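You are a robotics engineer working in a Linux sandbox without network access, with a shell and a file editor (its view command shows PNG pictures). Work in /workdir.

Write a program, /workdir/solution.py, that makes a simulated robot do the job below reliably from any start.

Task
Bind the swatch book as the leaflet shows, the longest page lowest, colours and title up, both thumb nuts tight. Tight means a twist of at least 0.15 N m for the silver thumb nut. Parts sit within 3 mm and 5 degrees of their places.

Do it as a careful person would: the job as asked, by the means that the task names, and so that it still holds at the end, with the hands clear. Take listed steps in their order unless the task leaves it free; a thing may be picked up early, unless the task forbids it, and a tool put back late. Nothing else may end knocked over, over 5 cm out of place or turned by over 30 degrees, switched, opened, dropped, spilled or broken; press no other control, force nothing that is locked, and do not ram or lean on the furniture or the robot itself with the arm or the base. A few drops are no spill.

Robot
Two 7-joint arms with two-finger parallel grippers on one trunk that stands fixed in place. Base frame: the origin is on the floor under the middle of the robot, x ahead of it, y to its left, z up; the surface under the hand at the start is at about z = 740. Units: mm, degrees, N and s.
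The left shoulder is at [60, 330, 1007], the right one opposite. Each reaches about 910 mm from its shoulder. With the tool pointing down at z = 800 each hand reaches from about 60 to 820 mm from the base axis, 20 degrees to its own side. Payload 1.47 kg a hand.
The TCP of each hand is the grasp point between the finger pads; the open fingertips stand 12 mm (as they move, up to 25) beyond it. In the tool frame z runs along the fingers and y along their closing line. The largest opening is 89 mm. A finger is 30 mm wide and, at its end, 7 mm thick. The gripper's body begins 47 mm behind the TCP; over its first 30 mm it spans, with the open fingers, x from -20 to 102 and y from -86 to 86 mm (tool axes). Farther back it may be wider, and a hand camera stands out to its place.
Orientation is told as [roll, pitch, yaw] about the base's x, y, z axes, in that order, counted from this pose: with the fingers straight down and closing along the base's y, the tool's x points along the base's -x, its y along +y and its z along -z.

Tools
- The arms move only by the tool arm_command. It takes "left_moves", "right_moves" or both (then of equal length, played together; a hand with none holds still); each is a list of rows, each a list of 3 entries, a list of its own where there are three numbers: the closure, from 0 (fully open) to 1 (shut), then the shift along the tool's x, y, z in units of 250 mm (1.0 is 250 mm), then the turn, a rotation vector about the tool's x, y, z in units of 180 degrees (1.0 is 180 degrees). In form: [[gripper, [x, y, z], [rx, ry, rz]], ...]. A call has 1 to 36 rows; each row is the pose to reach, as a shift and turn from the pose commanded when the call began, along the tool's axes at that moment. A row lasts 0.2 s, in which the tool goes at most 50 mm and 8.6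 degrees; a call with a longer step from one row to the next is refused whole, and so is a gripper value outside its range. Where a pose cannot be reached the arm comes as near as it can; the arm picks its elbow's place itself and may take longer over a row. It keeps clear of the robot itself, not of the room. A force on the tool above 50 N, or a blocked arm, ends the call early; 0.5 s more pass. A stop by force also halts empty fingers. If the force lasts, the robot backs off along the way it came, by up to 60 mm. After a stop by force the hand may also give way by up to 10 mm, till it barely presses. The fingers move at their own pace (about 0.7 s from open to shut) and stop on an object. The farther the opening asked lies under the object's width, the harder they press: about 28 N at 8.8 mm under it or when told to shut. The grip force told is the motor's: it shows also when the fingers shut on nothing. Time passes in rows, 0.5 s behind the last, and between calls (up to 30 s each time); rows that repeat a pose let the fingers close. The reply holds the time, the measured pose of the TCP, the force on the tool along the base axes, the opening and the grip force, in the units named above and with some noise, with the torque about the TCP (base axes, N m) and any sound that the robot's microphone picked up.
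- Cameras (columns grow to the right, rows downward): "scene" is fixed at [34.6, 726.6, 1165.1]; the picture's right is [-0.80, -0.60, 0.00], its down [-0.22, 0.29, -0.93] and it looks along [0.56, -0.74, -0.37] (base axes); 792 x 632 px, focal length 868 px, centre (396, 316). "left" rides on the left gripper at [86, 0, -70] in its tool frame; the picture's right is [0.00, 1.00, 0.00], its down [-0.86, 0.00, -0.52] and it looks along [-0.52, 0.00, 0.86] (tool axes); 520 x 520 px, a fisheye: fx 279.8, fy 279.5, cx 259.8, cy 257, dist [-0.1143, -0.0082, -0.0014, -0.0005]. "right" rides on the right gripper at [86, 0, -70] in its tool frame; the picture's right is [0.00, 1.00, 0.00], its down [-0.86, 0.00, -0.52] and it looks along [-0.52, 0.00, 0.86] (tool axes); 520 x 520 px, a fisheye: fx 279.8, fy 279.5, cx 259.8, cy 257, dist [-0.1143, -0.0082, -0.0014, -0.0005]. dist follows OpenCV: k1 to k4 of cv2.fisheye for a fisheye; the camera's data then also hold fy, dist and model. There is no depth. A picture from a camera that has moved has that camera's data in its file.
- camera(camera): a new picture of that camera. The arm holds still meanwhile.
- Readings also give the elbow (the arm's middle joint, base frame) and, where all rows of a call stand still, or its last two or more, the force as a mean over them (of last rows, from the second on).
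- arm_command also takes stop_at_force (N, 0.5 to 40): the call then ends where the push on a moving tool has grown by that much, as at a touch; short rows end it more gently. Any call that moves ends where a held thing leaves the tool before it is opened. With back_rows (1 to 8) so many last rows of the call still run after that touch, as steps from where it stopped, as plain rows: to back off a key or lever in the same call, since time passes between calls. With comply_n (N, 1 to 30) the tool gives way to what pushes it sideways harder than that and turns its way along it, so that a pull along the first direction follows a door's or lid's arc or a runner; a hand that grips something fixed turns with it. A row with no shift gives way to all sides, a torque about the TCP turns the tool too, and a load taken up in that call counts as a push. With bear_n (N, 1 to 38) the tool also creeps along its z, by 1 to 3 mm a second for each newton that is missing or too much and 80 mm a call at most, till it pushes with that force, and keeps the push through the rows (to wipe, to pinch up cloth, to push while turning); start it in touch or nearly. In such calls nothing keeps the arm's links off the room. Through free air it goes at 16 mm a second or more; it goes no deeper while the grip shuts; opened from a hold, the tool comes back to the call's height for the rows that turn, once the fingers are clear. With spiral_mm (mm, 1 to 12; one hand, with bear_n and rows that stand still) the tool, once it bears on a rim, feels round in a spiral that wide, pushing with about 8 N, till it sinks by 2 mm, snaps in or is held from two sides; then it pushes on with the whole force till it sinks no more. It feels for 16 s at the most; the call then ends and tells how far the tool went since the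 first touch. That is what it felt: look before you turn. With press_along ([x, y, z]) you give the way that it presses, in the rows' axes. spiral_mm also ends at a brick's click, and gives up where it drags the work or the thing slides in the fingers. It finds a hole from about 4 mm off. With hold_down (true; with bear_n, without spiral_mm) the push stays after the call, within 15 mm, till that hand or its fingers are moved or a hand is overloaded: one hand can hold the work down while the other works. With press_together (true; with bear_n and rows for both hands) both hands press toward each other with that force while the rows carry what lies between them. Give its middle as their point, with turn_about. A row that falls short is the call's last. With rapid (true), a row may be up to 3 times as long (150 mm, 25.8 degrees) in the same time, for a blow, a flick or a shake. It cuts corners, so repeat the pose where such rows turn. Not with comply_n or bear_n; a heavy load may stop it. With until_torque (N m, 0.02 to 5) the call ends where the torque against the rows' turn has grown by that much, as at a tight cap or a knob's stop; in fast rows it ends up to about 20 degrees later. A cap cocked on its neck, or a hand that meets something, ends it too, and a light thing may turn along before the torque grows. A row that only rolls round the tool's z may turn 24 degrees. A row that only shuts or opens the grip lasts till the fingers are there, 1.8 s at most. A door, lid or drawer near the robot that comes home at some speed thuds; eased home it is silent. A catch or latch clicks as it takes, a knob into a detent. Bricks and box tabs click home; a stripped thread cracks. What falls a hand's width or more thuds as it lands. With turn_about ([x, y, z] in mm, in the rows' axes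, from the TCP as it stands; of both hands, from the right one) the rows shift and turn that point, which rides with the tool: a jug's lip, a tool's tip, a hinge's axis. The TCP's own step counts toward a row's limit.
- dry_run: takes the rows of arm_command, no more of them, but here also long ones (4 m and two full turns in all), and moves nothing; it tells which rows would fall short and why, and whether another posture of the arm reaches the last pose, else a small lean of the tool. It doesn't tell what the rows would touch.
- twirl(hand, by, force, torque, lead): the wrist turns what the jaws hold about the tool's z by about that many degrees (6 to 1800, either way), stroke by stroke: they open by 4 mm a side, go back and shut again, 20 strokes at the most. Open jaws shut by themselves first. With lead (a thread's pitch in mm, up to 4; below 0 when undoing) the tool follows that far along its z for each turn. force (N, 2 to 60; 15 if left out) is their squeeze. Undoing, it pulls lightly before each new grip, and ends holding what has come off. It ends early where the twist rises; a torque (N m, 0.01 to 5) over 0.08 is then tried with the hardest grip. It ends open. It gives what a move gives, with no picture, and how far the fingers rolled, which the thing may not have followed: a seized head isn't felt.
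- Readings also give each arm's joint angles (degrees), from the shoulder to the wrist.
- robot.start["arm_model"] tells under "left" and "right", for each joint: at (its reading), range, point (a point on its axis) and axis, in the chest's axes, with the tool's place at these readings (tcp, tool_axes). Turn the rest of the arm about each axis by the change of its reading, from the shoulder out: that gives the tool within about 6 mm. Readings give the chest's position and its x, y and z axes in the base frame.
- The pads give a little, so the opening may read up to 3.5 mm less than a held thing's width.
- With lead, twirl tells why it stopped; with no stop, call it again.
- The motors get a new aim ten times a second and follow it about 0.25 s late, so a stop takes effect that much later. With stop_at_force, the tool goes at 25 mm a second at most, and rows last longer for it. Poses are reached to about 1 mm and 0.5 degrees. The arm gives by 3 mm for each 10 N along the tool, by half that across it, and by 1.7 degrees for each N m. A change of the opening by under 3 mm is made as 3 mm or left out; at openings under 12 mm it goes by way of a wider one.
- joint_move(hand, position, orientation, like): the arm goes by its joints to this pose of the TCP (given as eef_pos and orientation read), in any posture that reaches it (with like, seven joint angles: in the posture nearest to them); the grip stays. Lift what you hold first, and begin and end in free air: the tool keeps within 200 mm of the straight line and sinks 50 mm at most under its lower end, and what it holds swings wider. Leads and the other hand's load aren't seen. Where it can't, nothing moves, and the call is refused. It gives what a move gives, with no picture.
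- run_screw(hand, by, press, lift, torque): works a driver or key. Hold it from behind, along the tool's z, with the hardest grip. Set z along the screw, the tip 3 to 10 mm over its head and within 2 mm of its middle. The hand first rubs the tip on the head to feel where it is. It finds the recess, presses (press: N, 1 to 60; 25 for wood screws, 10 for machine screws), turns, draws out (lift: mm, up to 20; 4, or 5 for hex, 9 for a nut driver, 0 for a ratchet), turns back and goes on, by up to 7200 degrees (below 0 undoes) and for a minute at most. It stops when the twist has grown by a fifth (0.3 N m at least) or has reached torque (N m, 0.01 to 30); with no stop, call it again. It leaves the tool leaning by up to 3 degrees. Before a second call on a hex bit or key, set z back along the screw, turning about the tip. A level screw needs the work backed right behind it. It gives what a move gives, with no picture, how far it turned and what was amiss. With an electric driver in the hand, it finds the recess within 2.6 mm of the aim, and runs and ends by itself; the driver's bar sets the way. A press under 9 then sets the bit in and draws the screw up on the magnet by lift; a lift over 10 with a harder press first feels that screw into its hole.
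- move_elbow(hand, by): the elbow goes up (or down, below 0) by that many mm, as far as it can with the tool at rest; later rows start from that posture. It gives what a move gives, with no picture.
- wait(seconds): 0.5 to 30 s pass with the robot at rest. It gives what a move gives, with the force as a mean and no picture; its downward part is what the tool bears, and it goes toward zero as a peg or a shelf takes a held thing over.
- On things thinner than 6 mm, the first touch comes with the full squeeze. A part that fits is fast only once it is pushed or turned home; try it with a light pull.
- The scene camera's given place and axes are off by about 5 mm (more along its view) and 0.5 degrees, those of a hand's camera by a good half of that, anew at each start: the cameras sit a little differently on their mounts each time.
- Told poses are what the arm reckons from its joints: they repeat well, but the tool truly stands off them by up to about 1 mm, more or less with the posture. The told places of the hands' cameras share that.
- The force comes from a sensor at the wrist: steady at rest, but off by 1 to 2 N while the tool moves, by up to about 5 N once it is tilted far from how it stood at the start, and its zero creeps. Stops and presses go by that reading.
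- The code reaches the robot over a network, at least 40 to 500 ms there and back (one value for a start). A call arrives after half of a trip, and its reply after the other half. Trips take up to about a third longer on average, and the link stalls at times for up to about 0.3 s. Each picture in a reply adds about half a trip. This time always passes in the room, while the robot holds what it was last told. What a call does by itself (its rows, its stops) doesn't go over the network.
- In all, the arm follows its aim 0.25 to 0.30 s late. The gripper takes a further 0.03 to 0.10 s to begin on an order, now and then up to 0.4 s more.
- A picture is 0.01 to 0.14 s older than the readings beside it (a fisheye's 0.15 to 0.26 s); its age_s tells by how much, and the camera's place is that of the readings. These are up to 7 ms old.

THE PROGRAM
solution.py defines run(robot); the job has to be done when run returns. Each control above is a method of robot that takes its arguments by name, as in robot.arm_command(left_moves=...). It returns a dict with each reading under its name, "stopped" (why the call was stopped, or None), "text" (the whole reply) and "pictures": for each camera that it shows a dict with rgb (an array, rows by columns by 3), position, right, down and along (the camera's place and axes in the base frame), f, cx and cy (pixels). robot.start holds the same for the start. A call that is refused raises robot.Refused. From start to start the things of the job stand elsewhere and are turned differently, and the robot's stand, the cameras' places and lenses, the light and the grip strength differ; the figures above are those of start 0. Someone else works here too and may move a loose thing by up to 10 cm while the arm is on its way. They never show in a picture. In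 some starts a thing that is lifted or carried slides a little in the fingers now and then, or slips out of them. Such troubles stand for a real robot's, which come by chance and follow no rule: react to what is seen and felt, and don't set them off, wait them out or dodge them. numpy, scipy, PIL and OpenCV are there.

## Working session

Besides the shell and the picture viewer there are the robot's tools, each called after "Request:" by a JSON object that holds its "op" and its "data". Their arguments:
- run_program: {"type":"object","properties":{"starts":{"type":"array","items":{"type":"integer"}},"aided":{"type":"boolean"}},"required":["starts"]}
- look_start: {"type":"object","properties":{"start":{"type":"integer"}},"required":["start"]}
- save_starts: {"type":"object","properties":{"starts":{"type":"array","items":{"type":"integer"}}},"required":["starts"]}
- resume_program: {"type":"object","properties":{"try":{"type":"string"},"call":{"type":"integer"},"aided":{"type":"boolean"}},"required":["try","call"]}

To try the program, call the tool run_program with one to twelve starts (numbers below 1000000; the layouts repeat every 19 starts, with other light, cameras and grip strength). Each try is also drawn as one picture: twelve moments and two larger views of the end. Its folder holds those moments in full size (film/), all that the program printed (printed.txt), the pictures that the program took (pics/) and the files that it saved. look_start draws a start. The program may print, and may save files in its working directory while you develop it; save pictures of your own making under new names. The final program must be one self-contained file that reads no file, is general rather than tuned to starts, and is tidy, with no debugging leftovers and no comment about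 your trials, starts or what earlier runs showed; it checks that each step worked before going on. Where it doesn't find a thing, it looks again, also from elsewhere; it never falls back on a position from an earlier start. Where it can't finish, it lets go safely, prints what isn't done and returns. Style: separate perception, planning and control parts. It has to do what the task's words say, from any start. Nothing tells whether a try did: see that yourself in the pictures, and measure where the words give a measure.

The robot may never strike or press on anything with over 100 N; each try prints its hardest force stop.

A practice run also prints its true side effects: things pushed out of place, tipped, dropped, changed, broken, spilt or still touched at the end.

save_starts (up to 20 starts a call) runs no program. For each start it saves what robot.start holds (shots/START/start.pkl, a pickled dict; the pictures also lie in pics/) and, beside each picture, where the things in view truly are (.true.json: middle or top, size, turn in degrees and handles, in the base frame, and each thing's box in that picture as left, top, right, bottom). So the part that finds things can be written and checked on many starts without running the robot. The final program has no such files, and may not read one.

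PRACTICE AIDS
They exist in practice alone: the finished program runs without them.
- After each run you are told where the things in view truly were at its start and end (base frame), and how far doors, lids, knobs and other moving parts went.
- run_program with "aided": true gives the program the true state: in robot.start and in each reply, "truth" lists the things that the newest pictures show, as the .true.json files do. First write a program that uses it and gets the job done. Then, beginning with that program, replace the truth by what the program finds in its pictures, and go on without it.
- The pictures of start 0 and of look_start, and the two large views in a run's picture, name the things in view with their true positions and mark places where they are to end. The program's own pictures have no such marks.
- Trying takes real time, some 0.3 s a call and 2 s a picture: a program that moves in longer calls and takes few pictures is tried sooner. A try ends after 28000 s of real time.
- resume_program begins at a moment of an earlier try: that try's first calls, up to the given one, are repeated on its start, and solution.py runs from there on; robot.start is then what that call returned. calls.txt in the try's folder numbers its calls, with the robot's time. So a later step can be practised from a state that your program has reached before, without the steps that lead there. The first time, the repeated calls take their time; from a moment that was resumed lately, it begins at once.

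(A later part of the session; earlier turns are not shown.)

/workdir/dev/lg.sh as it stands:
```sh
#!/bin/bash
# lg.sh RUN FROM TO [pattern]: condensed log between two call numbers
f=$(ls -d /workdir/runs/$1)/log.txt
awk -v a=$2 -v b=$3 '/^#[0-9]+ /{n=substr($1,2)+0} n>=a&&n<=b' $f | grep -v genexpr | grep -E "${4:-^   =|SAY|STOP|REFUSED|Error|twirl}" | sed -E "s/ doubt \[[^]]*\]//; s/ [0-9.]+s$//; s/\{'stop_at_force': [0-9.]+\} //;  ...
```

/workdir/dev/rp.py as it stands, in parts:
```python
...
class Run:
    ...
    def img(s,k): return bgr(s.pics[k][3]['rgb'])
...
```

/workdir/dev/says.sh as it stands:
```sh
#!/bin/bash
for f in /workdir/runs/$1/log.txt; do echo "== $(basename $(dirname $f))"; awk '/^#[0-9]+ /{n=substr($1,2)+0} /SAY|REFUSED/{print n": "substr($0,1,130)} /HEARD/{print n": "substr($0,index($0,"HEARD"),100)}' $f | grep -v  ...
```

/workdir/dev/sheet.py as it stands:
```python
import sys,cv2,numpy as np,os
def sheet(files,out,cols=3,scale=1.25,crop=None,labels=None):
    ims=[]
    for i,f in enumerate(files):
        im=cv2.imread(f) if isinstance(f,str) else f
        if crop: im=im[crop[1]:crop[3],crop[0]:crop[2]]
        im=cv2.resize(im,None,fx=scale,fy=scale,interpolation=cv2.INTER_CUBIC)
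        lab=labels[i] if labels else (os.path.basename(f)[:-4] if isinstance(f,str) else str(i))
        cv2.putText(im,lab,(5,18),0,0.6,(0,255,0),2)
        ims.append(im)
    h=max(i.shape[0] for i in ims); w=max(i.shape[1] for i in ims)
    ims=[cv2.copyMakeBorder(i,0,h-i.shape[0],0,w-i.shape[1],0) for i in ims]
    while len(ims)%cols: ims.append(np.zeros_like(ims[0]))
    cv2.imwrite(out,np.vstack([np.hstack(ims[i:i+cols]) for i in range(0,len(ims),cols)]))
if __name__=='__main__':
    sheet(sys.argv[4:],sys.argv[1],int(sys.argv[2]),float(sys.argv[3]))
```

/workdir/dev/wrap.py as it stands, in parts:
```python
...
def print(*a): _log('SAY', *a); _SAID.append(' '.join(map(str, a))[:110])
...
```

```bash
cd /workdir/dev && sed -n 425,720p p3_control.py
```

```text
class Binder:
    def __init__(self, robot):
        self.robot = robot
        self.bench = Bench()
        self.arms = [Arm(robot, hand, self.bench) for hand in ("left", "right")]
        self.reaches = [arm.reach for arm in self.arms]
        self.scout = Scout(self.arms, self.bench)
        self.home = None
        self.book_ready = False

    def bind(self):
        steps = [("find the parts", self.prepare)]
        steps += [(f"thread the {leaf.name}", lambda leaf=leaf: self.thread(leaf)) for leaf in LEAVES]
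        steps += [(f"tighten the {arm.hand} thumb nut", lambda post=post: self.fasten(post)) for post, arm in enumerate(self.arms)]
        undone = [name for name, _ in dropwhile(lambda step: self.attempt(*step), steps)]
        for name, step in (("put the book back in its place", self.return_book), ("clear the hands", self.clear_hands)):
            if not self.attempt(name, step):
                undone.append(name)
        print("Not done: " + "; ".join(undone) if undone else "The swatch book is bound.")

    def attempt(self, name, step):
        """Repeats a step till it tells that it is done, or till the same setback has come too often."""
        troubles = Counter()
        for _ in range(20):
            try:
                if step():
                    return True
            except (Setback, self.robot.Refused) as trouble:
                self.note(f"To {name}", trouble)
                self.recover()
                troubles[str(trouble)] += 1
                if troubles[str(trouble)] == 7:
                    break
        return False

    def note(self, when, trouble):
        print(f"{when}: {trouble}")
        if isinstance(trouble, BookMoved):
            self.book_ready = False
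        if isinstance(trouble, Dropped):
            self.bench.put(trouble.part, trouble.pose)

    def recover(self):
        """Frees the hands and gives the arms a fresh posture."""
        arms = sorted(self.arms, key=lambda arm: arm.load is not None)
        for remedy, arm in product((self.withdraw, Arm.straighten, self.lay_aside), arms):
            try:
                remedy(arm)
            except (Setback, self.robot.Refused) as trouble:
                self.note("While recovering", trouble)

    def withdraw(self, arm):
        self.lay_aside(arm)
        arm.park()

    def clear_hands(self):
        for arm in self.arms:
            self.withdraw(arm)
        return True

    def prepare(self):
        for arm in self.arms:
            arm.straighten()
        self.scout.survey()
        for arm in self.arms:
            self.scout.calibrate(arm)
        return True

    def pick(self, arm, part, pose):
        grip = plan_grip(arm.reach, self.bench, part, pose)
        try:
            arm.take(part, pose, grip)
        except Setback:
            self.bench.failed_grips.append(grip)
            raise
        self.bench.failed_grips.clear()
        for tool in plan_way_inward(self.bench, arm.tool, arm.load) if part is NUT else ():
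            arm.move(tool, 10.0)
        arm.rise()

    def place(self, arm, spot):
        part, tool = arm.load.part, plan_release(arm.reach, self.bench, arm.load, spot)
        pose = self.scout.engage(arm).put_down(tool)
        self.bench.put(part, pose.levelled().at_height(spot.t[2]))
        if angle_between(tool.R[:, 2], -Z) > 45:  # coming straight back from such a lean may flip the wrist
            arm.straighten()

    def lay_aside(self, arm, taker=None):
        """Puts the arm's load, if it has one, where it or another arm can take it anew."""
        if arm.load:
            self.place(arm, plan_rest([arm.reach, (taker or arm).reach], self.bench, arm.load))

    def move_book(self, target):
        bench, scout = self.bench, self.scout
        arm = scout.nearest_arm(bench.book.t)
        scout.locate_book(arm)
        self.pick(arm, BACK, bench.book)
        self.place(arm, target)
        scout.locate_book(arm)

    def fetch_book(self):
        """Has each camera find the book, and moves it unless both arms can work on it."""
        bench, scout = self.bench, self.scout
        for arm in scout.arms_from(bench.book.t):
            scout.locate_book(arm)
            self.home = self.home or bench.book
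            if not book_in_reach(self.reaches, bench.book, 5):
                place = plan_work_place(self.reaches, bench)
                if place is None:
                    raise Setback("there is no room for the book in reach of both arms")
                self.move_book(place)
                return False
        self.book_ready = len(scout.book_heights) == len(self.arms)
        return self.book_ready

    def return_book(self):
        """One try at having the book near the place where it was found."""
        off = self.home.inv() @ self.bench.book if self.home else Pose()
        if np.linalg.norm(off.t[:2]) < 25 and abs(off.yaw) < 15:
            return True
        self.move_book(self.home)
        return False

    def thread(self, leaf):
        """One try at getting a leaf over the posts and down on the stack."""
        bench, scout = self.bench, self.scout
        if not (self.book_ready or self.fetch_book()):
            return False
        arm = scout.nearest_arm(bench.plates[leaf].t)
        pose = scout.locate_leaf(arm, leaf)
        if not is_seated(leaf, pose, bench.book):
            if not (self.fetch_leaf(arm, leaf, pose) and self.bring_leaf(arm)):
                self.lay_aside(arm)
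                return False
            self.lower_leaf(arm, leaf)
            arm.let_go()
            bench.put(leaf, bench.book @ seat(leaf))
        if not scout.sees_seated(arm, leaf):
            raise Setback(f"the {leaf.name} doesn't lie on the stack")
        bench.bound.append(leaf)
        return True

    def fetch_leaf(self, arm, leaf, pose):
        """Takes a leaf; one that leans steeply or gave no grip is only shifted. Returns whether it is held."""
        bench = self.bench
        if abs(pose.R[2, 1]) > 0.55:
            tool, shift = plan_shove(arm.reach, leaf, pose)
            arm.shove(tool, shift)
        elif bench.failed_grips and not bench.on_rails(leaf):
            tool, shift = plan_drag(arm.reach, bench, leaf, pose)
            bench.failed_grips.clear()
            arm.drag(tool, shift)
        else:
            self.pick(arm, leaf, pose)
            return True
        bench.put(leaf, pose.moved(shift))
        return False

    def bring_leaf(self, arm):
        """Carries the held leaf over the book and measures both; returns whether it can be laid as it sits."""
        load, views = arm.load, []
        for go, ahead in ((arm.arrive, -22), (arm.move, 26)):
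            if load.square:
                go(arm.raised(plan_sighting(self.bench.book, load.held, ahead), CARRY_Z))
                views.append(self.scout.sight_load(arm))
        if load.square:
            self.scout.sight_book(arm, views)
        return load.square

    def lower_leaf(self, arm, leaf):
        """Lowers the held leaf over the posts, again and a little aside while it stays on top of one."""
        book, held = self.bench.book, arm.load.held
        clear = POST_HEIGHT - seat(leaf).t[2] + leaf.thickness
        for aside in (0 * X, 0.8 * X, -0.8 * X):
            tool = plan_laying(arm.reach, book @ Pose(t=aside), leaf, held, clear + 4)
            arm.move(arm.raised(tool, CARRY_Z), 15.0)
            arm.move(tool, 10.0)
            arm.settle(tool)
            arm.feel(-(clear + 6) * Z, 3.0, 1.2)
            if (book.inv() @ arm.tool @ held @ leaf.holes())[:, 2].max() - leaf.thickness < POST_HEIGHT - POST_TIP:
                return
        raise Setback(f"the {leaf.name} stands on a post")

    def fasten(self, post):
        """One try at getting a nut on a post, and tight."""
        bench, scout = self.bench, self.scout
        arm, holder = self.arms[post], self.arms[1 - post]
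        if not (self.book_ready or self.fetch_book()):
            return False
        height = scout.nut_height(scout.locate_book(arm), post)
        if not book_in_reach(self.reaches, bench.book, 10):
            raise BookMoved()
        if height is not None:
            arm.set_jaws(TWIRL_OPENING)
            arm.arrive(plan_stroke(arm.reach, bench.book, post, height))
            self.hold_book(holder)
        elif self.fetch_nut(arm, 2 - post):
            height = self.start_nut(arm, holder, post)
        else:
            return False
        tight = self.run_down(arm, post, height)
        arm.rise()
        holder.rise()
        height = scout.nut_height(scout.locate_book(arm), post)
        if not tight or height is None or height > 2:
            raise Setback("the nut isn't down and tight")
        bench.fastened.append(post)
        return True

    def fetch_nut(self, arm, needed):
        """Takes a nut; returns whether it is now square in this arm's jaws."""
        bench, scout = self.bench, self.scout
        scout.find_nuts(needed)
        nut = min(bench.nuts, key=lambda nut: np.linalg.norm(nut.t - arm.reach.shoulder))
        bench.nuts.remove(nut)
        upright = arm.reach.stretch(upright_tool(nut.t + 30 * Z, 0)) <= MAX_STRETCH
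        taker = scout.engage(arm) if upright else scout.nearest_arm(nut.t)
        pose = scout.examine_nut(taker, NUT.middle(nut) + NUT.thickness / 2 * Z)
        if pose is None:
            raise Setback("the nut isn't where it was")
        self.pick(taker, NUT, pose)
        if taker is arm and arm.load.cant < 2:
            return True
        self.lay_aside(taker, arm)
        return False

    def gauge_nut(self, arm, post):
        """Rests the held nut on the cover, which tells how deep it sits in the jaws; returns a view of that."""
        load = arm.load
        spot = self.scout.book_for(arm) @ ((0.35, 1, 1) * BACK.holes()[post] + seat(COVER).t[2] * Z)
        arm.arrive(plan_nut_carry(arm.reach, load.held, spot + 20 * Z))
        if not arm.feel(-27 * Z, 3.0):
            raise Setback("the nut missed the cover")
        load.held.t[2] = (arm.tool.inv() @ spot)[2] - NUT.thickness
        return self.scout.sight_load(arm)

    def start_nut(self, arm, holder, post):
        """Slips the held nut over the tip of a post and has the book held; returns the nut's height over its seat."""
        load = arm.load
        for _ in range(3):
            gauging = self.gauge_nut(arm, post)
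            arm.travel(plan_nut_carry(arm.reach, load.held, self.bench.book @ post_top(post) + 12 * Z))
            self.scout.sight_book(arm, [gauging, self.scout.sight_load(arm)])
            if load.cant > 4 or abs(load.held.t[0]) > 8 or load.held.t[2] + NUT.thickness < finger_reach(NUT.width) + 1.5:
                raise Setback("the nut sits askew in the fingers")
            slipped_on = self.probe_post(arm, post)
            self.hold_book(holder)  # also before lifting: a nut that is part way on takes the book along
            if slipped_on:
                return POST_HEIGHT - POST_TIP - seat(COVER).t[2]
            arm.rise()
            holder.park()
        raise Setback("the nut doesn't go over the post")

    def probe_post(self, arm, post):
        """Lowers the held nut on a post, again and a little aside while it stays on top; returns whether it slipped on."""
        load, top = arm.load, self.bench.book @ post_top(post)
        for aside in 0.8 * np.array([0 * X, 0 * X, X, -X, Y, -Y, 2 * X, -2 * X]):
            tool = plan_nut_carry(arm.reach, load.held, top + 3 * Z + arm.tool.R @ aside)
            arm.move(tool, 10.0)
            arm.settle(tool)
            arm.feel(-(POST_TIP + 7) * Z, 3.0, 1.0)
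            held = load.held
            self.scout.sight_load(arm)
            sunk, slid = top[2] - (arm.tool @ held @ (-NUT.thickness * Z))[2], np.linalg.norm(load.held.t - held.t)
            if sunk > POST_TIP / 2 or slid > 0.8:
                return abs(sunk - POST_TIP) < POST_TIP / 2 and slid < 2
        return False

    def hold_book(self, arm):
        if not arm.touch(plan_hold(arm.reach, self.bench.book)):
            raise Setback("the holding hand missed the book")
        arm.press([arm.tool] * 5, 12.0, hold_down=True)

    def run_down(self, arm, post, height):
        """Turns the nut under the hand down its thread; returns whether it came tight."""
        arm.load, twist, stops = None, FULL_TWIST, 0
        arm.set_jaws(TWIRL_OPENING)
        while stops < 2 and height > -3:
            arm.move(plan_stroke(arm.reach, self.bench.book, post, max(height, 0)))
            stopped = arm.note(self.robot.twirl(hand=arm.hand, by=TWIRL_STROKE, force=15, torque=twist, lead=NUT_PITCH))
            if stopped and "torque" not in stopped:
                raise Setback(stopped)
            stops += bool(stopped)
            if not stopped:
                height -= NUT_PITCH * TWIRL_STROKE / 360
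            if not stopped and height < -0.2:  # the fingers slip before they give this twist
                twist = max(twist - 0.03, LEAST_TWIST)
        return stops == 2


def run(robot):
    Binder(robot).bind()
```

```bash
cd /workdir/dev && cat x_leaf.py && cat leafs.sh && ls /workdir/ && ls /workdir/tries 2>/dev/null | tail -30
```

```text
_CAP = 1500
def _test(robot):
    b = Binder(robot); bench = b.bench
    rng = np.random.default_rng(int(np.asarray(robot.start['pictures']['left']['rgb']).sum()) % 100000)
    drops = {leaf: 2 for leaf in LEAVES}
    bring, locate, take, shove = b.bring_leaf, b.scout.locate_leaf, Arm.take, Arm.shove
    def rel(pose):
        at = bench.book.inv() @ pose
        return f"{[int(round(v)) for v in at.t]} y{at.yaw:.0f} r{np.degrees(np.arcsin(at.R[2, 1])):.0f} p{np.degrees(np.arcsin(at.R[2, 0])):.0f}"
    def locate2(arm, leaf):
        pose = locate(arm, leaf)
        T = [t for t in (_PICS[-1][4] or []) if t['name'].startswith(leaf.look) and ('page' in t['name'] or 'cover' in t['name'])]
        if not bench.on_rails(leaf):
            _log('SAY SEEN', rel(pose), *[f"err {[int(round(v)) for v in leaf.middle(pose) - t['centre']]} {pose.tilt - t['tilt']:.0f}" for t in T])
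        return pose
    def take2(arm, part, pose, grip):
        g = pose.inv() @ grip
        if part in LEAVES and not bench.on_rails(part): _log('SAY GRIP', round(g.t[0]), round(angle_between(g.R[:, 2], -Z)), round(angle_between(grip.R[:, 2], -Z)))
        return take(arm, part, pose, grip)
    def shove2(arm, *a): _log('SAY SHOVE'); return shove(arm, *a)
    drag = Arm.drag
    def drag2(arm, tool, shift): _log('SAY DRAG', _r(shift @ bench.book.R, 0)[:2]); return drag(arm, tool, shift)
    Arm.drag = drag2
    def bring2(arm):
        leaf = arm.load.part
        if drops[leaf] and arm.load.square:
            drops[leaf] -= 1
            end = arm.raised(plan_sighting(bench.book, arm.load.held, rng.uniform(-24, 30)), arm.carry_z() - rng.uniform(0, 25))
            way = arm.path_to(end, 10.0); k = min(int(rng.uniform(0, 1.3) * len(way)), len(way) - 1)
            arm.move(way[k]); _log('SAY DROP', leaf.name)
            arm.set_jaws(leaf.width + 10); arm.set_jaws(leaf.width - 10); arm.check_load()
        return bring(arm)
    Arm.take, Arm.shove, b.bring_leaf, b.scout.locate_leaf, b.fasten = take2, shove2, bring2, locate2, lambda post: True
    b.bind(); _SAID[:] = [_SAID[-1][:40]]
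#!/bin/bash
./says.sh "$1" | sed -E 's/SAY //; s/To thread the [a-z ]*: //; s/the fingers didn.t shut.*/NOGRIP/; s/the fingers met some.*/MET/; s/the [a-z ]* slipped out.*/out/; s/ page//; s/, / /g; s/^[0-9]+: (GRIP|NOGRIP|MET|out|SHOVE|DRAG|DROP)/\1/; s/: SEEN//; s/ err \[-?[01] -?[01] -?[012]\] -?[012]$//' | cut -c1-70 | paste -sd'|' | sed -E 's/\|?== /\n/g; s/\|DROP ([a-z]+)\|out/\n  \1/g'
__pycache__
dev
pics
runs
shots
solution.py
start0
v
v1.png
```

```bash
cd /workdir/dev && ./leafs.sh '027*' | cut -c1-200 | head -150
```

```text
027_start12
  blue|94 [-135 40 6] y2 r-0 p-3|GRIP 18 0 3
  blue|116 [-92 16 17] y-1 r13 p12|GRIP 0 10 12
  teal|187 [146 -63 7] y-2 r-21 p1|GRIP -18 20 1
  teal|223 [54 -15 8] y-1 r-0 p2|GRIP 62 2 0
  orange|302 [33 4 18] y-5 r29 p-0|GRIP 75 0 29
  orange|345 [21 9 20] y0 r37 p-0|SHOVE|367 [21 -4 7] y0 r-1 p-0|GRIP 75 1 0
  pink|440 [-125 -20 9] y-1 r-1 p3|GRIP 0 0 3
  pink|471 [-75 -28 5] y-2 r17 p-1|GRIP 0 0 17
  cover|519 [157 55 5] y-2 r30 p-0|GRIP 0 0 30|NOGRIP|539 [157 55 4] y-2 r30 p-0|DRAG [10.0 -11.0]|560 [157 55 4] y-1 r28 p-0|GRIP 0 0 28|NOGRIP|578 [157 55 4] y-1 r29 p-0|DRAG [12.0 -8.0]|590 [157 55
  cover|678 [110 43 6] y-3 r-47 p0|SHOVE|701 [108 44 -5] y-8 r-0 p-0 err [-1 1 -4] 0|GRIP 0 0 0
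027_start15
  blue|90 [-134 47 7] y2 r-1 p-3|GRIP 18 0 3
  blue|116 [-127 39 14] y7 r-2 p10|GRIP 18 0 10
  teal|166 [86 -39 4] y-3 r19 p0|GRIP 0 20 1|MET|181 [85 -39 5] y-3 r19 p0|DRAG [-28.0 -35.0]|202 [84 -40 5] y-3 r18 p0|GRIP 0 10 8|NOGRIP|224 [83 -41 5] y-3 r18 p-0|DRAG [-28.0 -35.0]|245 [83 -40 4] 
027_start16
  blue|92 [-12 -14 2] y0 r-1 p-0|GRIP 0 1 0
  blue|124 [-10 -21 2] y1 r-1 p-0|GRIP 0 1 0
  teal|174 [111 -49 9] y-3 r-9 p-3|GRIP 0 0 9
  teal|194 [43 -8 6] y-3 r-1 p0|GRIP 62 1 0
  orange|261 [100 -6 9] y3 r-0 p-1|GRIP 18 1 0
  orange|287 [92 -3 8] y3 r0 p-0|GRIP 18 1 0
  pink|343 [-42 -1 11] y-1 r0 p-0|GRIP -62 0 0
  pink|385 [-41 -30 4] y-4 r17 p-1|GRIP -62 10 7
  cover|449 [13 -19 10] y3 r21 p1|GRIP 0 0 21
  cover|471 [5 -36 4] y-6 r19 p-2|GRIP -18 0 19
027_start17
  blue|95 [-50 35 16] y-1 r-42 p0|SHOVE|117 [-49 49 13] y-1 r-34 p0|SHOVE|139 [-49 56 12] y-1 r-33 p0|GRIP 62 20 13|NOGRIP|157 [-49 59 1] y-1 r-7 p-0|DRAG [-2.0 30.0]|178 [-49 59 1] y-1 r-8 p-0|GRIP -
  blue|302 [-12 7 18] y-1 r32 p-0|GRIP 0 0 32|MET|318 [-12 2 17] y-1 r29 p-0|DRAG [-15.0 42.0]|331 [-25 43 17] y-1 r29 p-0|GRIP -75 20 9|NOGRIP|350 [-24 39 15] y-3 r25 p-0|DRAG [-4.0 45.0]|362 [-25 82
  teal|501 [168 -70 4] y0 r-16 p0 err [2 2 1] 0|GRIP -18 10 6|MET|517 [168 -70 4] y0 r-16 p0 err [2 1 1] 0|DRAG [-44.0 -7.0]|538 [167 -70 4] y0 r-16 p0 err [2 1 1] 0|GRIP -18 10 6|MET|557 [168 -70 4] 
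027_start2
  blue|119 [-116 60 5] y1 r-17 p-1|GRIP 0 10 7
  blue|157 [-12 -12 2] y-1 r-1 p-0|GRIP 0 1 0
  teal|208 [84 0 19] y-0 r28 p1|GRIP 18 0 28
  teal|231 [12 6 20] y0 r33 p-0|GRIP 0 10 23|NOGRIP|249 [12 2 18] y0 r29 p-0|DRAG [4.0 45.0]|261 [17 45 19] y1 r30 p-0|GRIP 0 0 30|NOGRIP|280 [16 48 18] y1 r29 p-0|DRAG [4.0 45.0]|292 [20 90 18] y2 r3
  orange|425 [14 -4 9] y-0 r-1 p0|GRIP 0 1 0
  orange|447 [-5 -4 9] y-1 r-1 p-0|GRIP 0 1 0
  pink|497 [-12 -4 12] y4 r0 p-0|GRIP 0 0 0
  pink|519 [-11 -23 8] y0 r19 p-0|GRIP 0 0 19
  cover|584 [160 -38 10] y-3 r0 p-0|GRIP 18 0 0
  cover|611 [134 -32 10] y-2 r0 p-1|GRIP -18 1 0
027_start5
  blue|92 [-60 22 25] y2 r-0 p22|GRIP 0 0 22
  blue|113 [-19 35 18] y-1 r-44 p-0|SHOVE|127 [-19 54 2] y180 r7 p0|GRIP 0 0 7|NOGRIP|150 [-19 52 2] y-0 r-7 p-0|DRAG [0.0 45.0]|172 [-18 52 2] y-0 r-7 p-0|GRIP 0 0 7|NOGRIP|191 [-18 49 2] y0 r-7 p-0|
  teal|383 [23 -14 6] y1 r-0 p-0|GRIP -18 0 0
  teal|404 [18 -10 7] y-1 r-0 p-0|GRIP 0 0 0
  orange|458 [161 2 6] y3 r0 p-8|GRIP 0 0 8
  orange|482 [142 1 7] y3 r-0 p-1|GRIP -18 1 0
  pink|531 [-13 -6 13] y-1 r1 p-0|GRIP 0 1 0
  pink|555 [-12 -16 11] y-1 r21 p-0|GRIP 0 0 21|570: the book isn't where it was
  cover|640 [100 45 3] y-3 r-31 p-0 err [-1 1 0] 3|GRIP 0 10 21|NOGRIP|660 [101 47 0] y-2 r-15 p-0|DRAG [-39.0 23.0]|683 [83 58 -2] y-4 r-0 p0|GRIP 18 0 0
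  cover|752: the cover wasn't found|826: the cover can't be made out
027_start7
  blue|89 [-101 24 18] y3 r9 p12|GRIP 18 0 15
  blue|112 [-59 1 19] y0 r26 p-3|GRIP 0 20 6
  teal|177 [147 -63 4] y-1 r-20 p0|GRIP -18 20 0|NOGRIP|201 [146 -60 4] y0 r-18 p0|DRAG [-13.0 -7.0]|213 [145 -60 3] y2 r-18 p0|GRIP 0 0 18|MET|229 [145 -60 4] y2 r-18 p0|DRAG [-13.0 -7.0]|241 [145 -6
```

```bash
cd /workdir/dev && cat rp.py && cat wrap.py && ls ../runs/027_start15 && ls ../runs/027_start15/pics | head -60 | tr '\n' ' '
```

```text
import sys; sys.path.insert(0,'/workdir/dev')
exec(''.join(open(f'/workdir/dev/{f}.py').read() for f in ('p0_geometry','p1_perception','p2_planning','p3_control')))
from sheet import sheet
import pickle,time,re,glob
np.set_printoptions(precision=2,suppress=True,linewidth=170)
def bgr(x): return np.ascontiguousarray(x[...,::-1])
def p6(p): return np.r_[p.t,Rotation.from_matrix(p.R).as_rotvec(degrees=True)]
class Run:
    def __init__(s,name):
        s.dir=sorted(glob.glob(f'/workdir/runs/{name}*'))[0]; s.pics=pickle.load(open(s.dir+'/pics.pkl','rb')); s.lines=open(s.dir+'/log.txt').read().split('\n')
        s.corr={'left':Pose(),'right':Pose()}; s.state={}; s.after={}; last={}; h=None; k=None
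        for l in s.lines:
            m=re.match(r'#\d+ t\S+ ([lr]) .* pos (\[.*?\]) rpy (\[.*?\]) w (\S+)',l)
            if m: last[m[1]]=(Pose(Rotation.from_euler('xyz',eval(m[3]),degrees=True).as_matrix()@DOWN,eval(m[2])),float(m[4]))
            m=re.match(r'#\d+ PIC (\d+) (\w+)',l)
            if m: h=m[2]; k=int(m[1]); s.state[k]=last.get(h[0]); s.after[k]=[]
            if l.startswith('   =') and k is not None: s.after[k].append(l)
            m=re.match(r'   = fit_camera_mount<\w+ (\[.*?\]) (\[.*?\])',l)
            if m: s.corr[h]=Pose(turn(np.array(eval(m[2])),1.0),eval(m[1]))
        s.gains={'left':np.ones(3,np.float32),'right':np.ones(3,np.float32)}
        if s.where('search_board'):
            s.board=s.pose(s.where('search_board')[0],'search_board'); s.gains={s.pics[k][1]:s.view(k).balance(s.board) for k in (0,1)}
    def view(s,k):
        n,h,who,p,T=s.pics[k]; return View(p,s.corr[h],s.gains[h],s.state[k][0],gripper_boxes(*s.state[k]))
    def where(s,text): return [k for k in s.after if any(text in l for l in s.after[k])]
    def pose(s,k,text):
        l=[l for l in s.after[k] if text in l][0]; m=re.search(r'(\[.*?\]) yaw (\S+)',l); return Pose(turn(Z,float(m[2])),eval(m[1]))
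    def img(s,k): return bgr(s.pics[k][3]['rgb'])
def draw(im,view,pts,col=(0,255,0),k=1):
    for q in view.project(pts): cv2.circle(im,(int((q[0]+.5)*k*16-8),int((q[1]+.5)*k*16-8)),12,col,-1,16,4)
def overlay(view,part,pose,k=2,crop=None):
    im=cv2.resize(bgr(view.rgb.astype(np.uint8)),None,fx=k,fy=k,interpolation=cv2.INTER_CUBIC)
    if part is NUT: pts=pose@nut_contour(pose.inv()@view.pose.t).points
    else: pts=pose@plate_contour(part,pose.inv()@view.pose.t).points[::2]
    seen=view.sees(pts); draw(im,view,pts[seen],(0,255,0),k); draw(im,view,pts[~seen],(0,0,255),k)
    if crop: c=view.project(pose.t)*k; im=cv2.getRectSubPix(im,(crop[0]*k,crop[1]*k),tuple(map(float,c)))
    return im


# ---------------- development wrapper ----------------
import pickle as _pk, time as _time, traceback as _tb, sys as _sys
_T0 = _time.time(); _LOG = None; _PICS = []; _SAID = []
def _r(v, n=1): return np.round(np.asarray(v, float), n).tolist()
def _p(p): return f"{_r(p.t)} yaw {p.yaw:.1f} tilt {p.tilt:.1f}"
def _log(*a):
    _LOG.write(' '.join(str(x) for x in a) + '\n'); _LOG.flush()
def _who():
    f = _sys._getframe(2); names = []
    while f and len(names) < 6:
        if f.f_code.co_name not in ('play', 'call', '<lambda>', 'attempt', 'bind', 'run', 'traced', '_who', '<module>', '_run_code', '_run_module_as_main', '_test'): names.append(f.f_code.co_name)
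        f = f.f_back
        if f and f.f_code.co_name == 'attempt': break
    return '<'.join(names)
_CAP = 2400
class _Cap(Exception): pass
class _Proxy:
    def __init__(s, r): s._r = r; s.start = r.start; s.Refused = r.Refused; s.n = 0; s.t = 0
    def __getattr__(s, name):
        def call(**k):
            try: rep = getattr(s._r, name)(**k)
            except s.Refused as e: _log('REFUSED', name, e, _who()); raise
            s.n += 1
            if s.t > _CAP: raise _Cap()
            if name == 'camera':
                _PICS.append((s.n, k['camera'], _who(), rep['pictures'][k['camera']], rep.get('truth')))
                _log(f"#{s.n} PIC {len(_PICS)-1} {k['camera']} {_who()}")
            elif name not in ('dry_run', 'wait'):
                h = k.get('hand') or ('left' if 'left_moves' in k else 'right'); s.t = rep['time']
                extra = {a: b for a, b in k.items() if not a.endswith('moves') and a != 'hand'}
                _log(f"#{s.n} t{rep['time']}/{_time.time()-_T0:.0f} {h[0]} {name if name!='arm_command' else len(k[h+'_moves'])} {_who()} pos {rep[h+'_eef_pos']} rpy {rep[h+'_orientation']} w {rep[h+'_width']} F {rep[h+'_force']} J {[int(j) for j in rep[h+'_joint angles']]}",
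                     extra if name == 'arm_command' and extra else '', ('STOP ' + rep['stopped'][:110]) if rep['stopped'] else '',
                     ('rolled %s T %s' % (rep.get('fingers rolled'), rep[h+'_torque'])) if name == 'twirl' else '',
                     *['HEARD ' + l for l in rep['text'].split('\n') if any(w in l for w in ('sound', 'heard', 'thud', 'crack', 'click'))])
            return rep
        return call
def _trace(name, show):
    fn = globals()[name]
    def traced(*a, **k):
        t0 = _time.process_time(); out = fn(*a, **k); who = _sys._getframe(1).f_code.co_name
        if who not in ('<listcomp>', '<genexpr>', 'best_plate_fit', 'search_plate', 'best_nut_fit', 'search_board', 'fit_held_nut'):
            _log(f'   = {name}<{who}', show(a, out), f'{_time.process_time()-t0:.1f}s')
        return out
    globals()[name] = traced
def _f(f): return 'None' if f is None else f"{_p(f.pose)} out {f.outline:.2f} marks {f.marks:.2f} n {f.count} doubt {_r(f.doubt, 2)}"
_trace('fit_plate', lambda a, o: a[1].name + ' ' + _f(o) + f' moved {_r(o.pose.t - a[2].t)}')
_trace('fit_nut', lambda a, o: _f(o) + f' moved {_r(o.pose.t - a[1].t)}')
_trace('fit_held_nut', lambda a, o: _f(o) + f' held {_r(a[0].tool.inv() @ o.pose.t)}')
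_trace('best_plate_fit', lambda a, o: a[1].name + ' ' + _f(o))
_trace('search_plate', lambda a, o: a[1].name + ' ' + _f(o))
_trace('search_board', lambda a, o: o and _p(o))
_trace('best_nut_fit', lambda a, o: _f(o))
_trace('upright_nuts', lambda a, o: [_r(p[:2], 0) for p in o])
_trace('small_things', lambda a, o: [_r(p[:2], 0) for p in o])
_trace('fit_camera_mount', lambda a, o: f"{_r(o[0].t)} {_r(Rotation.from_matrix(o[0].R).as_rotvec(degrees=True), 2)} {_p(o[1])} {o[2]:.2f}")
_print = print
def print(*a): _log('SAY', *a); _SAID.append(' '.join(map(str, a))[:110])
_run = run
def run(robot):
    global _LOG
    _LOG = open('log.txt', 'w'); proxy = _Proxy(robot); _PICS.clear(); _SAID.clear()
    try: (globals().get('_test') or _run)(proxy)
    except _Cap: _print('CAP')
    except Exception: _log(_tb.format_exc()); _print(_tb.format_exc()[-700:])
    _pk.dump(_PICS, open('pics.pkl', 'wb')); _print(' | '.join(_SAID).replace('To tighten the ', '').replace('To thread the ', '')[-400:], f'[{proxy.n} calls, {proxy.t} s, real {_time.time()-_T0:.0f}]')
calls.txt
film
film.png
log.txt
pics
pics.pkl
printed.txt
solution.py
000_left.json 000_left.png 000_right.json 000_right.png 000_scene.json 000_scene.png 006_right.json 006_right.png 010_left.json 010_left.png 015_left.json 015_left.png 019_left.json 019_left.png 022_left.json 022_left.png 026_left.json 026_left.png 029_left.json 029_left.png 033_left.json 033_left.png 037_left.json 037_left.png 042_right.json 042_right.png 046_right.json 046_right.png 049_right.json 049_right.png 053_right.json 053_right.png 056_right.json 056_right.png 060_right.json 060_right.png 064_right.json 064_right.png 069_left.json 069_left.png 075_right.json 075_right.png 080_left.json 080_left.png 108_left.json 108_left.png 111_left.json 111_left.png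 138_left.json 138_left.png 141_left.json 141_left.png 155_left.json 155_left.png 158_left.json 158_left.png 168_left.json 168_left.png 173_right.json 173_right.png 
```

```bash
cd /workdir/dev && cat sheet.py && cat > s1.py <<'E'
from rp import *
ims=[]
for name,n in (('027_start15',0),('027_start17',-1),('027_start7',0),('027_start5',0),('027_start2',0),('027_start12',0)):
    r=Run(name); ks=[];k=None
    for l in r.lines:
        m=re.match(r'#(\d+) PIC (\d+)',l)
        if m: k=int(m[2]); c=m[1]
        if 'SAY DRAG' in l: ks.append((k,c))
    k,c=ks[n]; print(name,ks)
    ims.append(r.img(k-1)[40:440]);ims.append(r.img(k)[40:440])
rows=[np.hstack(ims[i:i+4]) for i in (0,4,8)]
cv2.imwrite('/workdir/v/stuck1.png',np.vstack(rows))
E
python s1.py
```

```text
import sys,cv2,numpy as np,os
def sheet(files,out,cols=3,scale=1.25,crop=None,labels=None):
    ims=[]
    for i,f in enumerate(files):
        im=cv2.imread(f) if isinstance(f,str) else f
        if crop: im=im[crop[1]:crop[3],crop[0]:crop[2]]
        im=cv2.resize(im,None,fx=scale,fy=scale,interpolation=cv2.INTER_CUBIC)
        lab=labels[i] if labels else (os.path.basename(f)[:-4] if isinstance(f,str) else str(i))
        cv2.putText(im,lab,(5,18),0,0.6,(0,255,0),2)
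        ims.append(im)
    h=max(i.shape[0] for i in ims); w=max(i.shape[1] for i in ims)
    ims=[cv2.copyMakeBorder(i,0,h-i.shape[0],0,w-i.shape[1],0) for i in ims]
    while len(ims)%cols: ims.append(np.zeros_like(ims[0]))
    cv2.imwrite(out,np.vstack([np.hstack(ims[i:i+cols]) for i in range(0,len(ims),cols)]))
if __name__=='__main__':
    sheet(sys.argv[4:],sys.argv[1],int(sys.argv[2]),float(sys.argv[3]))
027_start15 [(30, '181'), (37, '224'), (44, '264'), (51, '306'), (58, '346'), (65, '386'), (72, '426')]
027_start17 [(32, '157'), (39, '197'), (46, '239'), (50, '269'), (56, '318'), (60, '350'), (81, '517'), (88, '557'), (94, '590'), (101, '627'), (108, '664'), (114, '699')]
027_start7 [(31, '201'), (35, '229'), (39, '257'), (43, '287'), (47, '319'), (51, '349'), (55, '377'), (61, '411')]
027_start5 [(26, '150'), (33, '191'), (40, '232'), (47, '271'), (54, '311'), (96, '660')]
027_start2 [(38, '249'), (42, '280')]
027_start12 [(70, '539'), (77, '578'), (81, '609'), (85, '640')]
```

View /workdir/v/stuck1.png

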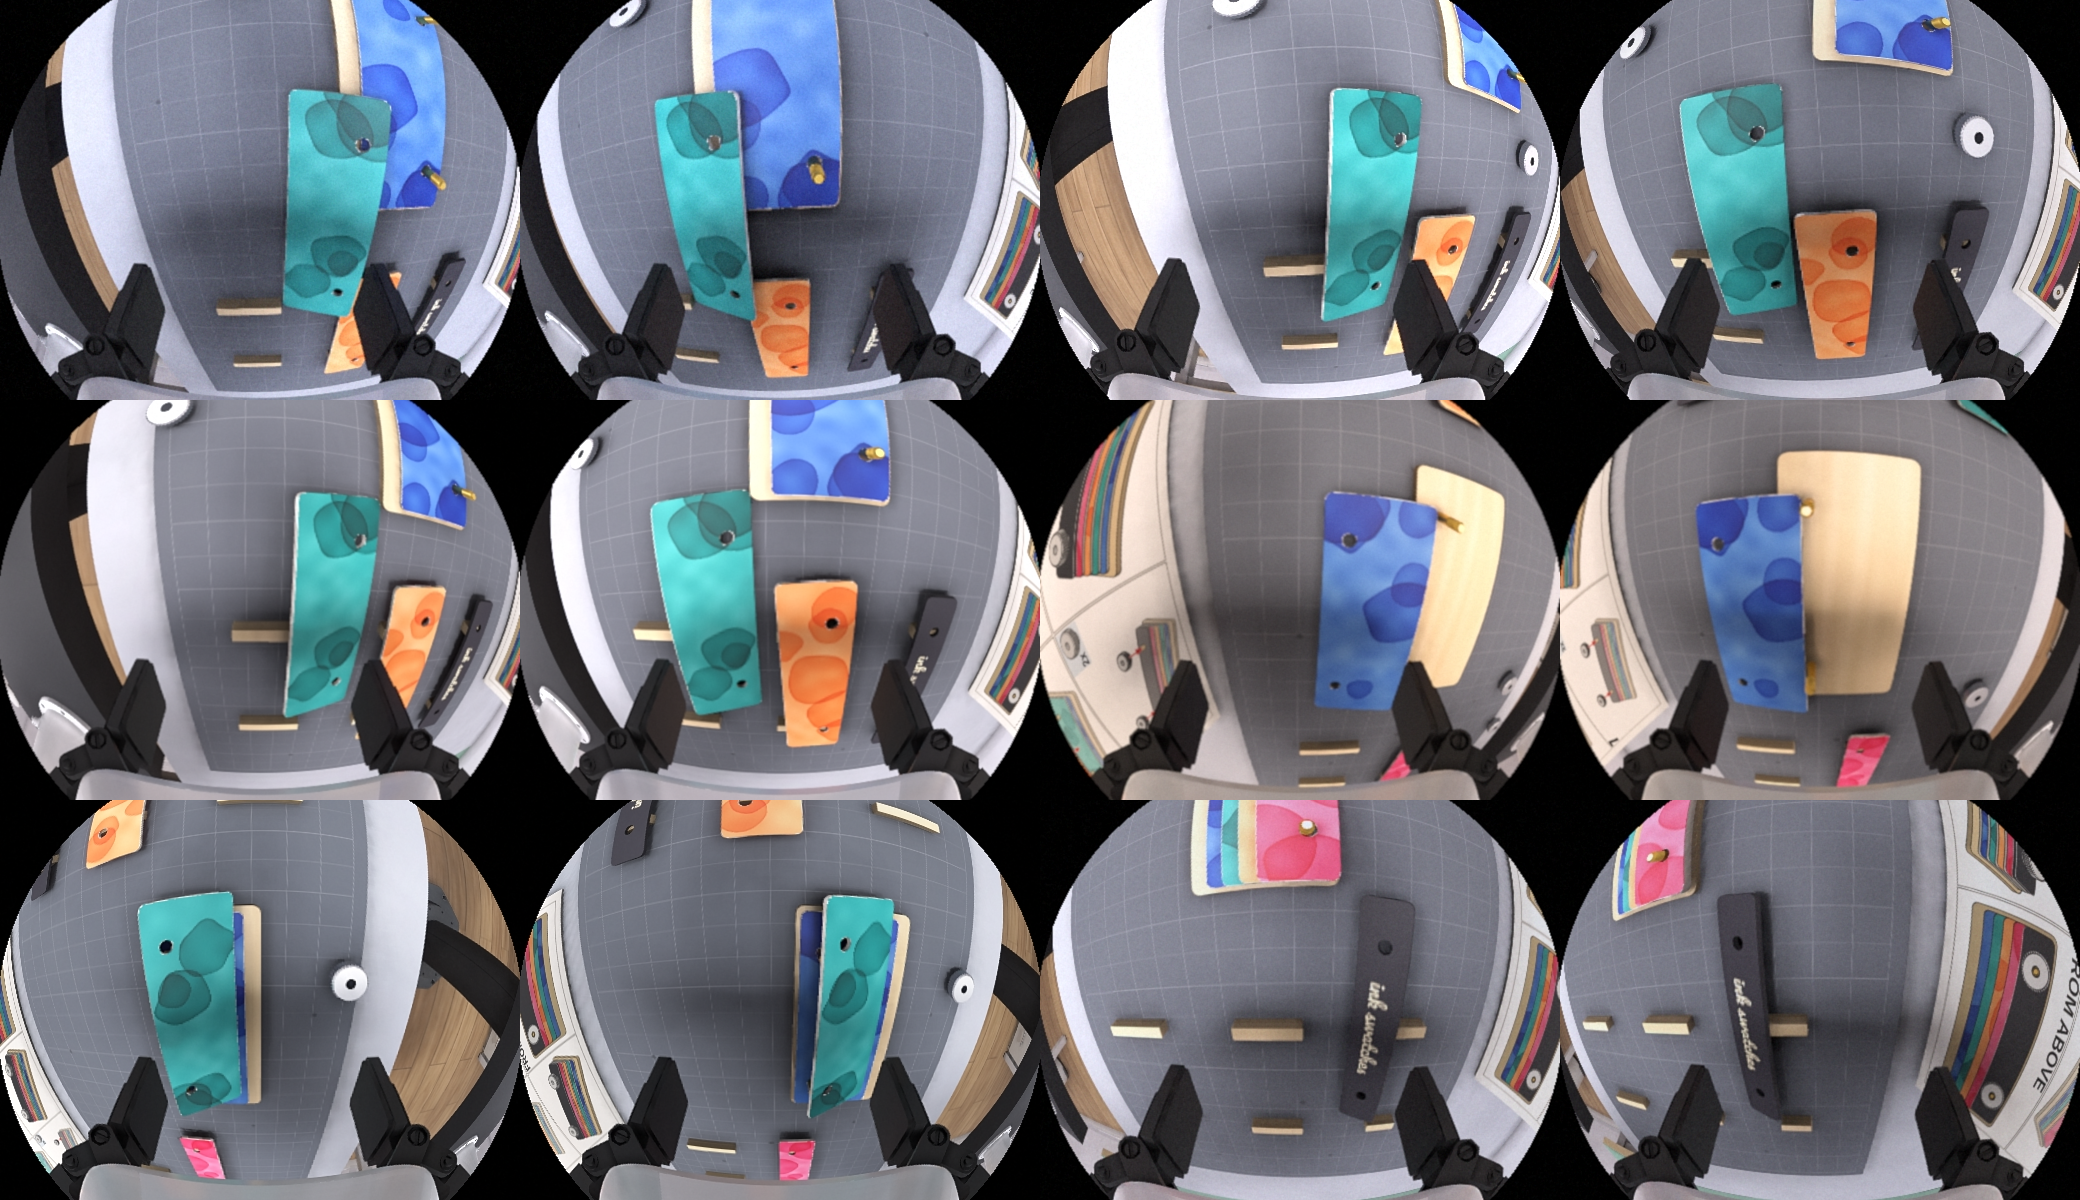

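```bash
cd /workdir/dev && cat lay.py | head -40; W=190 ./lg.sh 027_start15 164 176 '.' ; echo; W=190 ./lg.sh 027_start15 202 214 '.'; echo;  W=190 ./lg.sh 027_start7 176 190 '.'
```

```text
from rp import *
st=pickle.load(open('/workdir/shots/0/start.pkl','rb'))
R=[Reach(np.array(st['chest position'])+st['arm_model'][h]['point'][0],s) for h,s in (('left',1),('right',-1))]
def layouts():
  seen=set()
  for d in sorted(glob.glob('/workdir/runs/01[67]*')+glob.glob('/workdir/runs/02[35]*')):
    s=int(d.split('start')[1])%19
    if s in seen: continue
    seen.add(s); L=open(d+'/log.txt').read().split('\n'); P=lambda t:(lambda m:Pose(turn(Z,float(m[2])),eval(m[1])))(re.search(r'(\[.*?\]) yaw (\S+)',[l for l in L if t in l and 'None' not in l][0]))
    b=Bench(); b.board=P('search_board'); b.rails={l:P('survey '+l.name).at_height(759) for l in LEAVES}; b.put(BACK,lying(BACK,P('survey book back')))
    for l in LEAVES: b.plates[l]=b.rails[l].moved(l.thickness*Z)
    b.nuts=[Pose(t=(*p,762)) for p in eval(re.search(r'(\[.*\])',[l for l in L if 'upright_nuts' in l][0])[1])]
    yield s,b
def near(p): return min(R,key=lambda r:np.linalg.norm(r.shoulder-p))
#164 t254 r 2 look_from<look_over<locate<locate_leaf pos [471.9 -71.3 810.6] rpy [0.2 0.0 -89.3] w 88.8 F [0.3 0.0 0.1] J [38 16 -6 124 2 39 -60]
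#165 t256 r 1 look<look_from<look_over<locate<locate_leaf<locate2 pos [472.1 -71.8 810.4] rpy [0.2 0.0 -89.2] w 88.8 F [0.2 0.1 0.1] J [38 16 -6 124 2 39 -60]
#166 PIC 28 right look<look_from<look_over<locate<locate_leaf<locate2
   = best_plate_fit<locate teal page [431.4 -74.2 758.2] yaw -91.1 tilt 19.3 out 0.94 marks 0.70 n 364
SAY SEEN [86 -39 4] y-3 r19 p0 err [1 0 -1] 0
SAY GRIP 0 20 1
#167 t259 r 1 set_jaws<take<take2<pick<fetch_leaf pos [472.6 -72.9 810.5] rpy [0.2 0.0 -89.3] w 58.8 F [0.1 0.2 0.1] J [38 16 -6 124 2 39 -60]
#168 t260 r 1 take<take2<pick<fetch_leaf pos [431.1 -73.3 812.9] rpy [-0.7 -0.4 -91.1] w 58.8 F [0.0 0.5 0.0] J [40 11 -6 131 2 38 -55]
#169 t261 r 3 take<take2<pick<fetch_leaf pos [431.7 -73.5 788.8] rpy [-0.8 -0.4 -91.1] w 58.8 F [-0.1 0.3 0.1] J [40 14 -5 131 2 34 -56]
#170 t264 r 16 feel<take<take2<pick<fetch_leaf pos [432.4 -73.8 779.1] rpy [-0.7 -0.4 -91.2] w 58.8 F [0.2 0.1 0.2] J [40 15 -5 131 2 33 -56] STOP stopped in row 10
SAY To thread the teal page: the fingers met something beside the teal page
#171 t265 r 3 move<rise<park<withdraw<recover pos [431.7 -74.7 812.7] rpy [-0.8 -0.4 -91.1] w 58.8 F [0.3 0.1 0.1] J [39 11 -5 131 1 38 -55]
#172 t268 r 12 move<park<withdraw<recover pos [489.1 -501.0 956.0] rpy [0.0 0.3 -131.7] w 58.8 F [-0.5 0.5 -0.3] J [10 0 -31 119 0 61 -69]
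#173 t271 l joint_move straighten<recover pos [510.8 231.2 967.0] rpy [0.1 0.0 137.5] w 88.8 F [-0.4 0.1 0.3] J [7 -1 5 118 0 62 -30]
#174 t273 r joint_move straighten<recover pos [510.0 -230.6 967.2] rpy [0.1 0.2 -137.3] w 58.8 F [0.1 0.1 0.0] J [25 -1 -12 118 0 62 -30]
#175 t276 l 7 move<park<engage<nearest_arm pos [489.2 500.2 957.4] rpy [0.0 0.0 131.9] w 88.8 F [-0.3 0.1 0.1] J [-8 0 -13 119 0 61 -69]
#176 t278 r 7 look_from<look_over<locate<locate_leaf pos [390.6 -73.5 818.2] rpy [-0.2 -0.2 -91.3] w 88.8 F [-0.1 0.1 0.0] J [36 4 0 138 0 36 -50]

#202 PIC 35 right look<look_from<look_over<locate<locate_leaf<locate2
   = best_plate_fit<locate teal page [430.6 -72.3 759.2] yaw -91.4 tilt 18.2 out 0.96 marks 0.73 n 360
SAY SEEN [84 -40 5] y-3 r18 p0 err [0 1 1] 0
SAY GRIP 0 10 8
#203 t320 r 1 set_jaws<take<take2<pick<fetch_leaf pos [469.9 -73.6 818.3] rpy [-0.1 -0.2 -91.7] w 58.8 F [0.2 0.1 -0.1] J [31 15 1 124 0 40 -55]
#204 t321 r 2 take<take2<pick<fetch_leaf pos [426.2 -71.9 818.1] rpy [8.4 0.1 -91.1] w 58.8 F [0.6 0.6 -0.3] J [36 6 0 138 -10 28 -43]
#205 t322 r 3 take<take2<pick<fetch_leaf pos [424.8 -72.8 792.1] rpy [8.2 -0.1 -91.7] w 58.8 F [0.2 0.3 0.1] J [36 10 0 139 -12 24 -41]
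#206 t323 r 1 settle<take<take2<pick<fetch_leaf pos [426.3 -71.8 793.6] rpy [8.2 0.0 -91.7] w 58.8 F [0.4 0.3 0.0] J [36 10 0 138 -12 24 -41]
#207 t324 r 1 settle<take<take2<pick<fetch_leaf pos [424.6 -72.8 792.2] rpy [8.2 0.0 -91.7] w 58.8 F [0.6 0.4 0.4] J [36 10 0 139 -12 24 -41]
#208 t325 r 1 settle<take<take2<pick<fetch_leaf pos [425.5 -72.1 792.8] rpy [8.2 0.0 -91.7] w 58.8 F [0.3 0.3 0.1] J [36 10 0 139 -12 24 -41]
#209 t329 r 16 feel<take<take2<pick<fetch_leaf pos [429.3 -72.0 774.1] rpy [8.2 0.0 -91.7] w 58.8 F [0.2 -0.1 0.4] J [39 13 -3 138 -11 21 -42] STOP stopped in row 15
#210 t329 r 1 take<take2<pick<fetch_leaf pos [429.4 -72.0 775.2] rpy [8.2 0.0 -91.7] w 58.8 F [0.2 0.1 -0.2] J [39 13 -3 138 -11 21 -42]
#211 t332 r 1 set_jaws<take<take2<pick<fetch_leaf pos [432.4 -71.3 780.7] rpy [8.2 0.2 -91.6] w 38.4 F [3.3 -0.5 7.9] J [38 13 -3 138 -10 22 -43]
#212 t333 r 1 set_jaws<take<take2<pick<fetch_leaf pos [432.7 -71.5 781.6] rpy [8.1 0.2 -91.5] w 58.4 F [0.0 0.1 0.2] J [38 13 -3 138 -10 22 -43]
SAY To thread the teal page: the fingers didn't shut on the teal page
#213 t335 r 4 move<rise<park<withdraw<recover pos [428.4 -71.8 812.6] rpy [8.1 -0.2 -91.6] w 58.4 F [-0.2 0.2 0.1] J [38 7 -2 138 -10 28 -43]
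#214 t336 r 1 move<rise<park<withdraw<recover pos [432.9 -71.3 817.5] rpy [8.2 0.3 -91.6] w 58.4 F [0.0 0.3 0.1] J [38 7 -2 137 -9 28 -44]

#176 t272 r 1 look<look_from<look_over<locate<locate_leaf<locate2 pos [419.2 -168.1 811.0] rpy [0.5 -0.1 -96.1] w 88.8 F [0.2 0.2 0.1] J [19 1 5 144 0 33 -58]
#177 PIC 29 right look<look_from<look_over<locate<locate_leaf<locate2
   = best_plate_fit<locate teal page [383.6 -163.8 758.1] yaw -94.3 tilt 20.0 out 0.95 marks 0.84 n 372
SAY SEEN [147 -63 4] y-1 r-20 p0 err [0 0 -1] 0
SAY GRIP -18 20 0
#178 t276 r 1 set_jaws<take<take2<pick<fetch_leaf pos [419.2 -168.1 811.0] rpy [0.5 -0.1 -96.1] w 58.8 F [0.2 0.3 0.1] J [19 1 5 144 0 33 -58]
#179 t277 r 1 take<take2<pick<fetch_leaf pos [384.2 -145.7 813.2] rpy [-0.3 0.1 -94.0] w 58.8 F [0.1 0.2 -0.1] J [21 -2 7 148 0 34 -57]
#180 t278 r 3 take<take2<pick<fetch_leaf pos [385.1 -146.4 788.0] rpy [-0.2 -0.3 -94.1] w 58.8 F [0.1 0.2 0.3] J [21 2 7 148 -1 29 -55]
#181 t279 r 1 settle<take<take2<pick<fetch_leaf pos [385.3 -144.9 788.1] rpy [-0.1 -0.3 -94.1] w 58.8 F [0.1 0.2 0.1] J [21 2 7 148 -1 29 -55]
#182 t280 r 1 settle<take<take2<pick<fetch_leaf pos [384.8 -146.6 788.0] rpy [-0.1 -0.3 -94.1] w 58.8 F [0.2 0.2 0.2] J [21 2 7 148 -1 29 -55]
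#183 t280 r 1 settle<take<take2<pick<fetch_leaf pos [384.4 -145.4 788.1] rpy [-0.1 -0.3 -94.1] w 58.8 F [0.2 0.2 0.2] J [21 2 7 148 -1 29 -55]
#184 t281 r 1 settle<take<take2<pick<fetch_leaf pos [385.9 -146.2 788.1] rpy [-0.1 -0.3 -94.1] w 58.8 F [0.1 0.0 0.2] J [21 2 7 148 -1 29 -55]
#185 t282 r 1 settle<take<take2<pick<fetch_leaf pos [384.3 -145.6 788.1] rpy [-0.1 -0.3 -94.1] w 58.8 F [0.2 0.1 0.2] J [21 2 7 148 -1 29 -55]
#186 t286 r 16 feel<take<take2<pick<fetch_leaf pos [384.6 -145.4 769.4] rpy [-0.1 -0.3 -94.1] w 58.8 F [0.1 0.4 0.6] J [21 6 7 148 -2 25 -54] STOP stopped in row 15
#187 t287 r 1 take<take2<pick<fetch_leaf pos [384.6 -145.3 770.8] rpy [-0.1 -0.3 -94.1] w 58.8 F [0.3 0.4 0.6] J [21 5 7 148 -2 25 -54]
#188 t289 r 1 set_jaws<take<take2<pick<fetch_leaf pos [382.8 -145.0 777.1] rpy [0.4 -0.3 -94.1] w 38.9 F [-9.4 -2.3 16.5] J [21 4 7 149 -2 26 -54]
#189 t290 r 1 set_jaws<take<take2<pick<fetch_leaf pos [384.8 -144.8 773.5] rpy [0.5 -0.3 -94.2] w 59.6 F [0.2 0.2 0.4] J [21 5 7 149 -2 25 -53]
SAY To thread the teal page: the fingers didn't shut on the teal page
#190 t292 r 4 move<rise<park<withdraw<recover pos [384.4 -145.3 811.3] rpy [0.1 -0.5 -94.2] w 59.6 F [0.2 0.1 0.2] J [21 -1 8 148 0 33 -55]
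```

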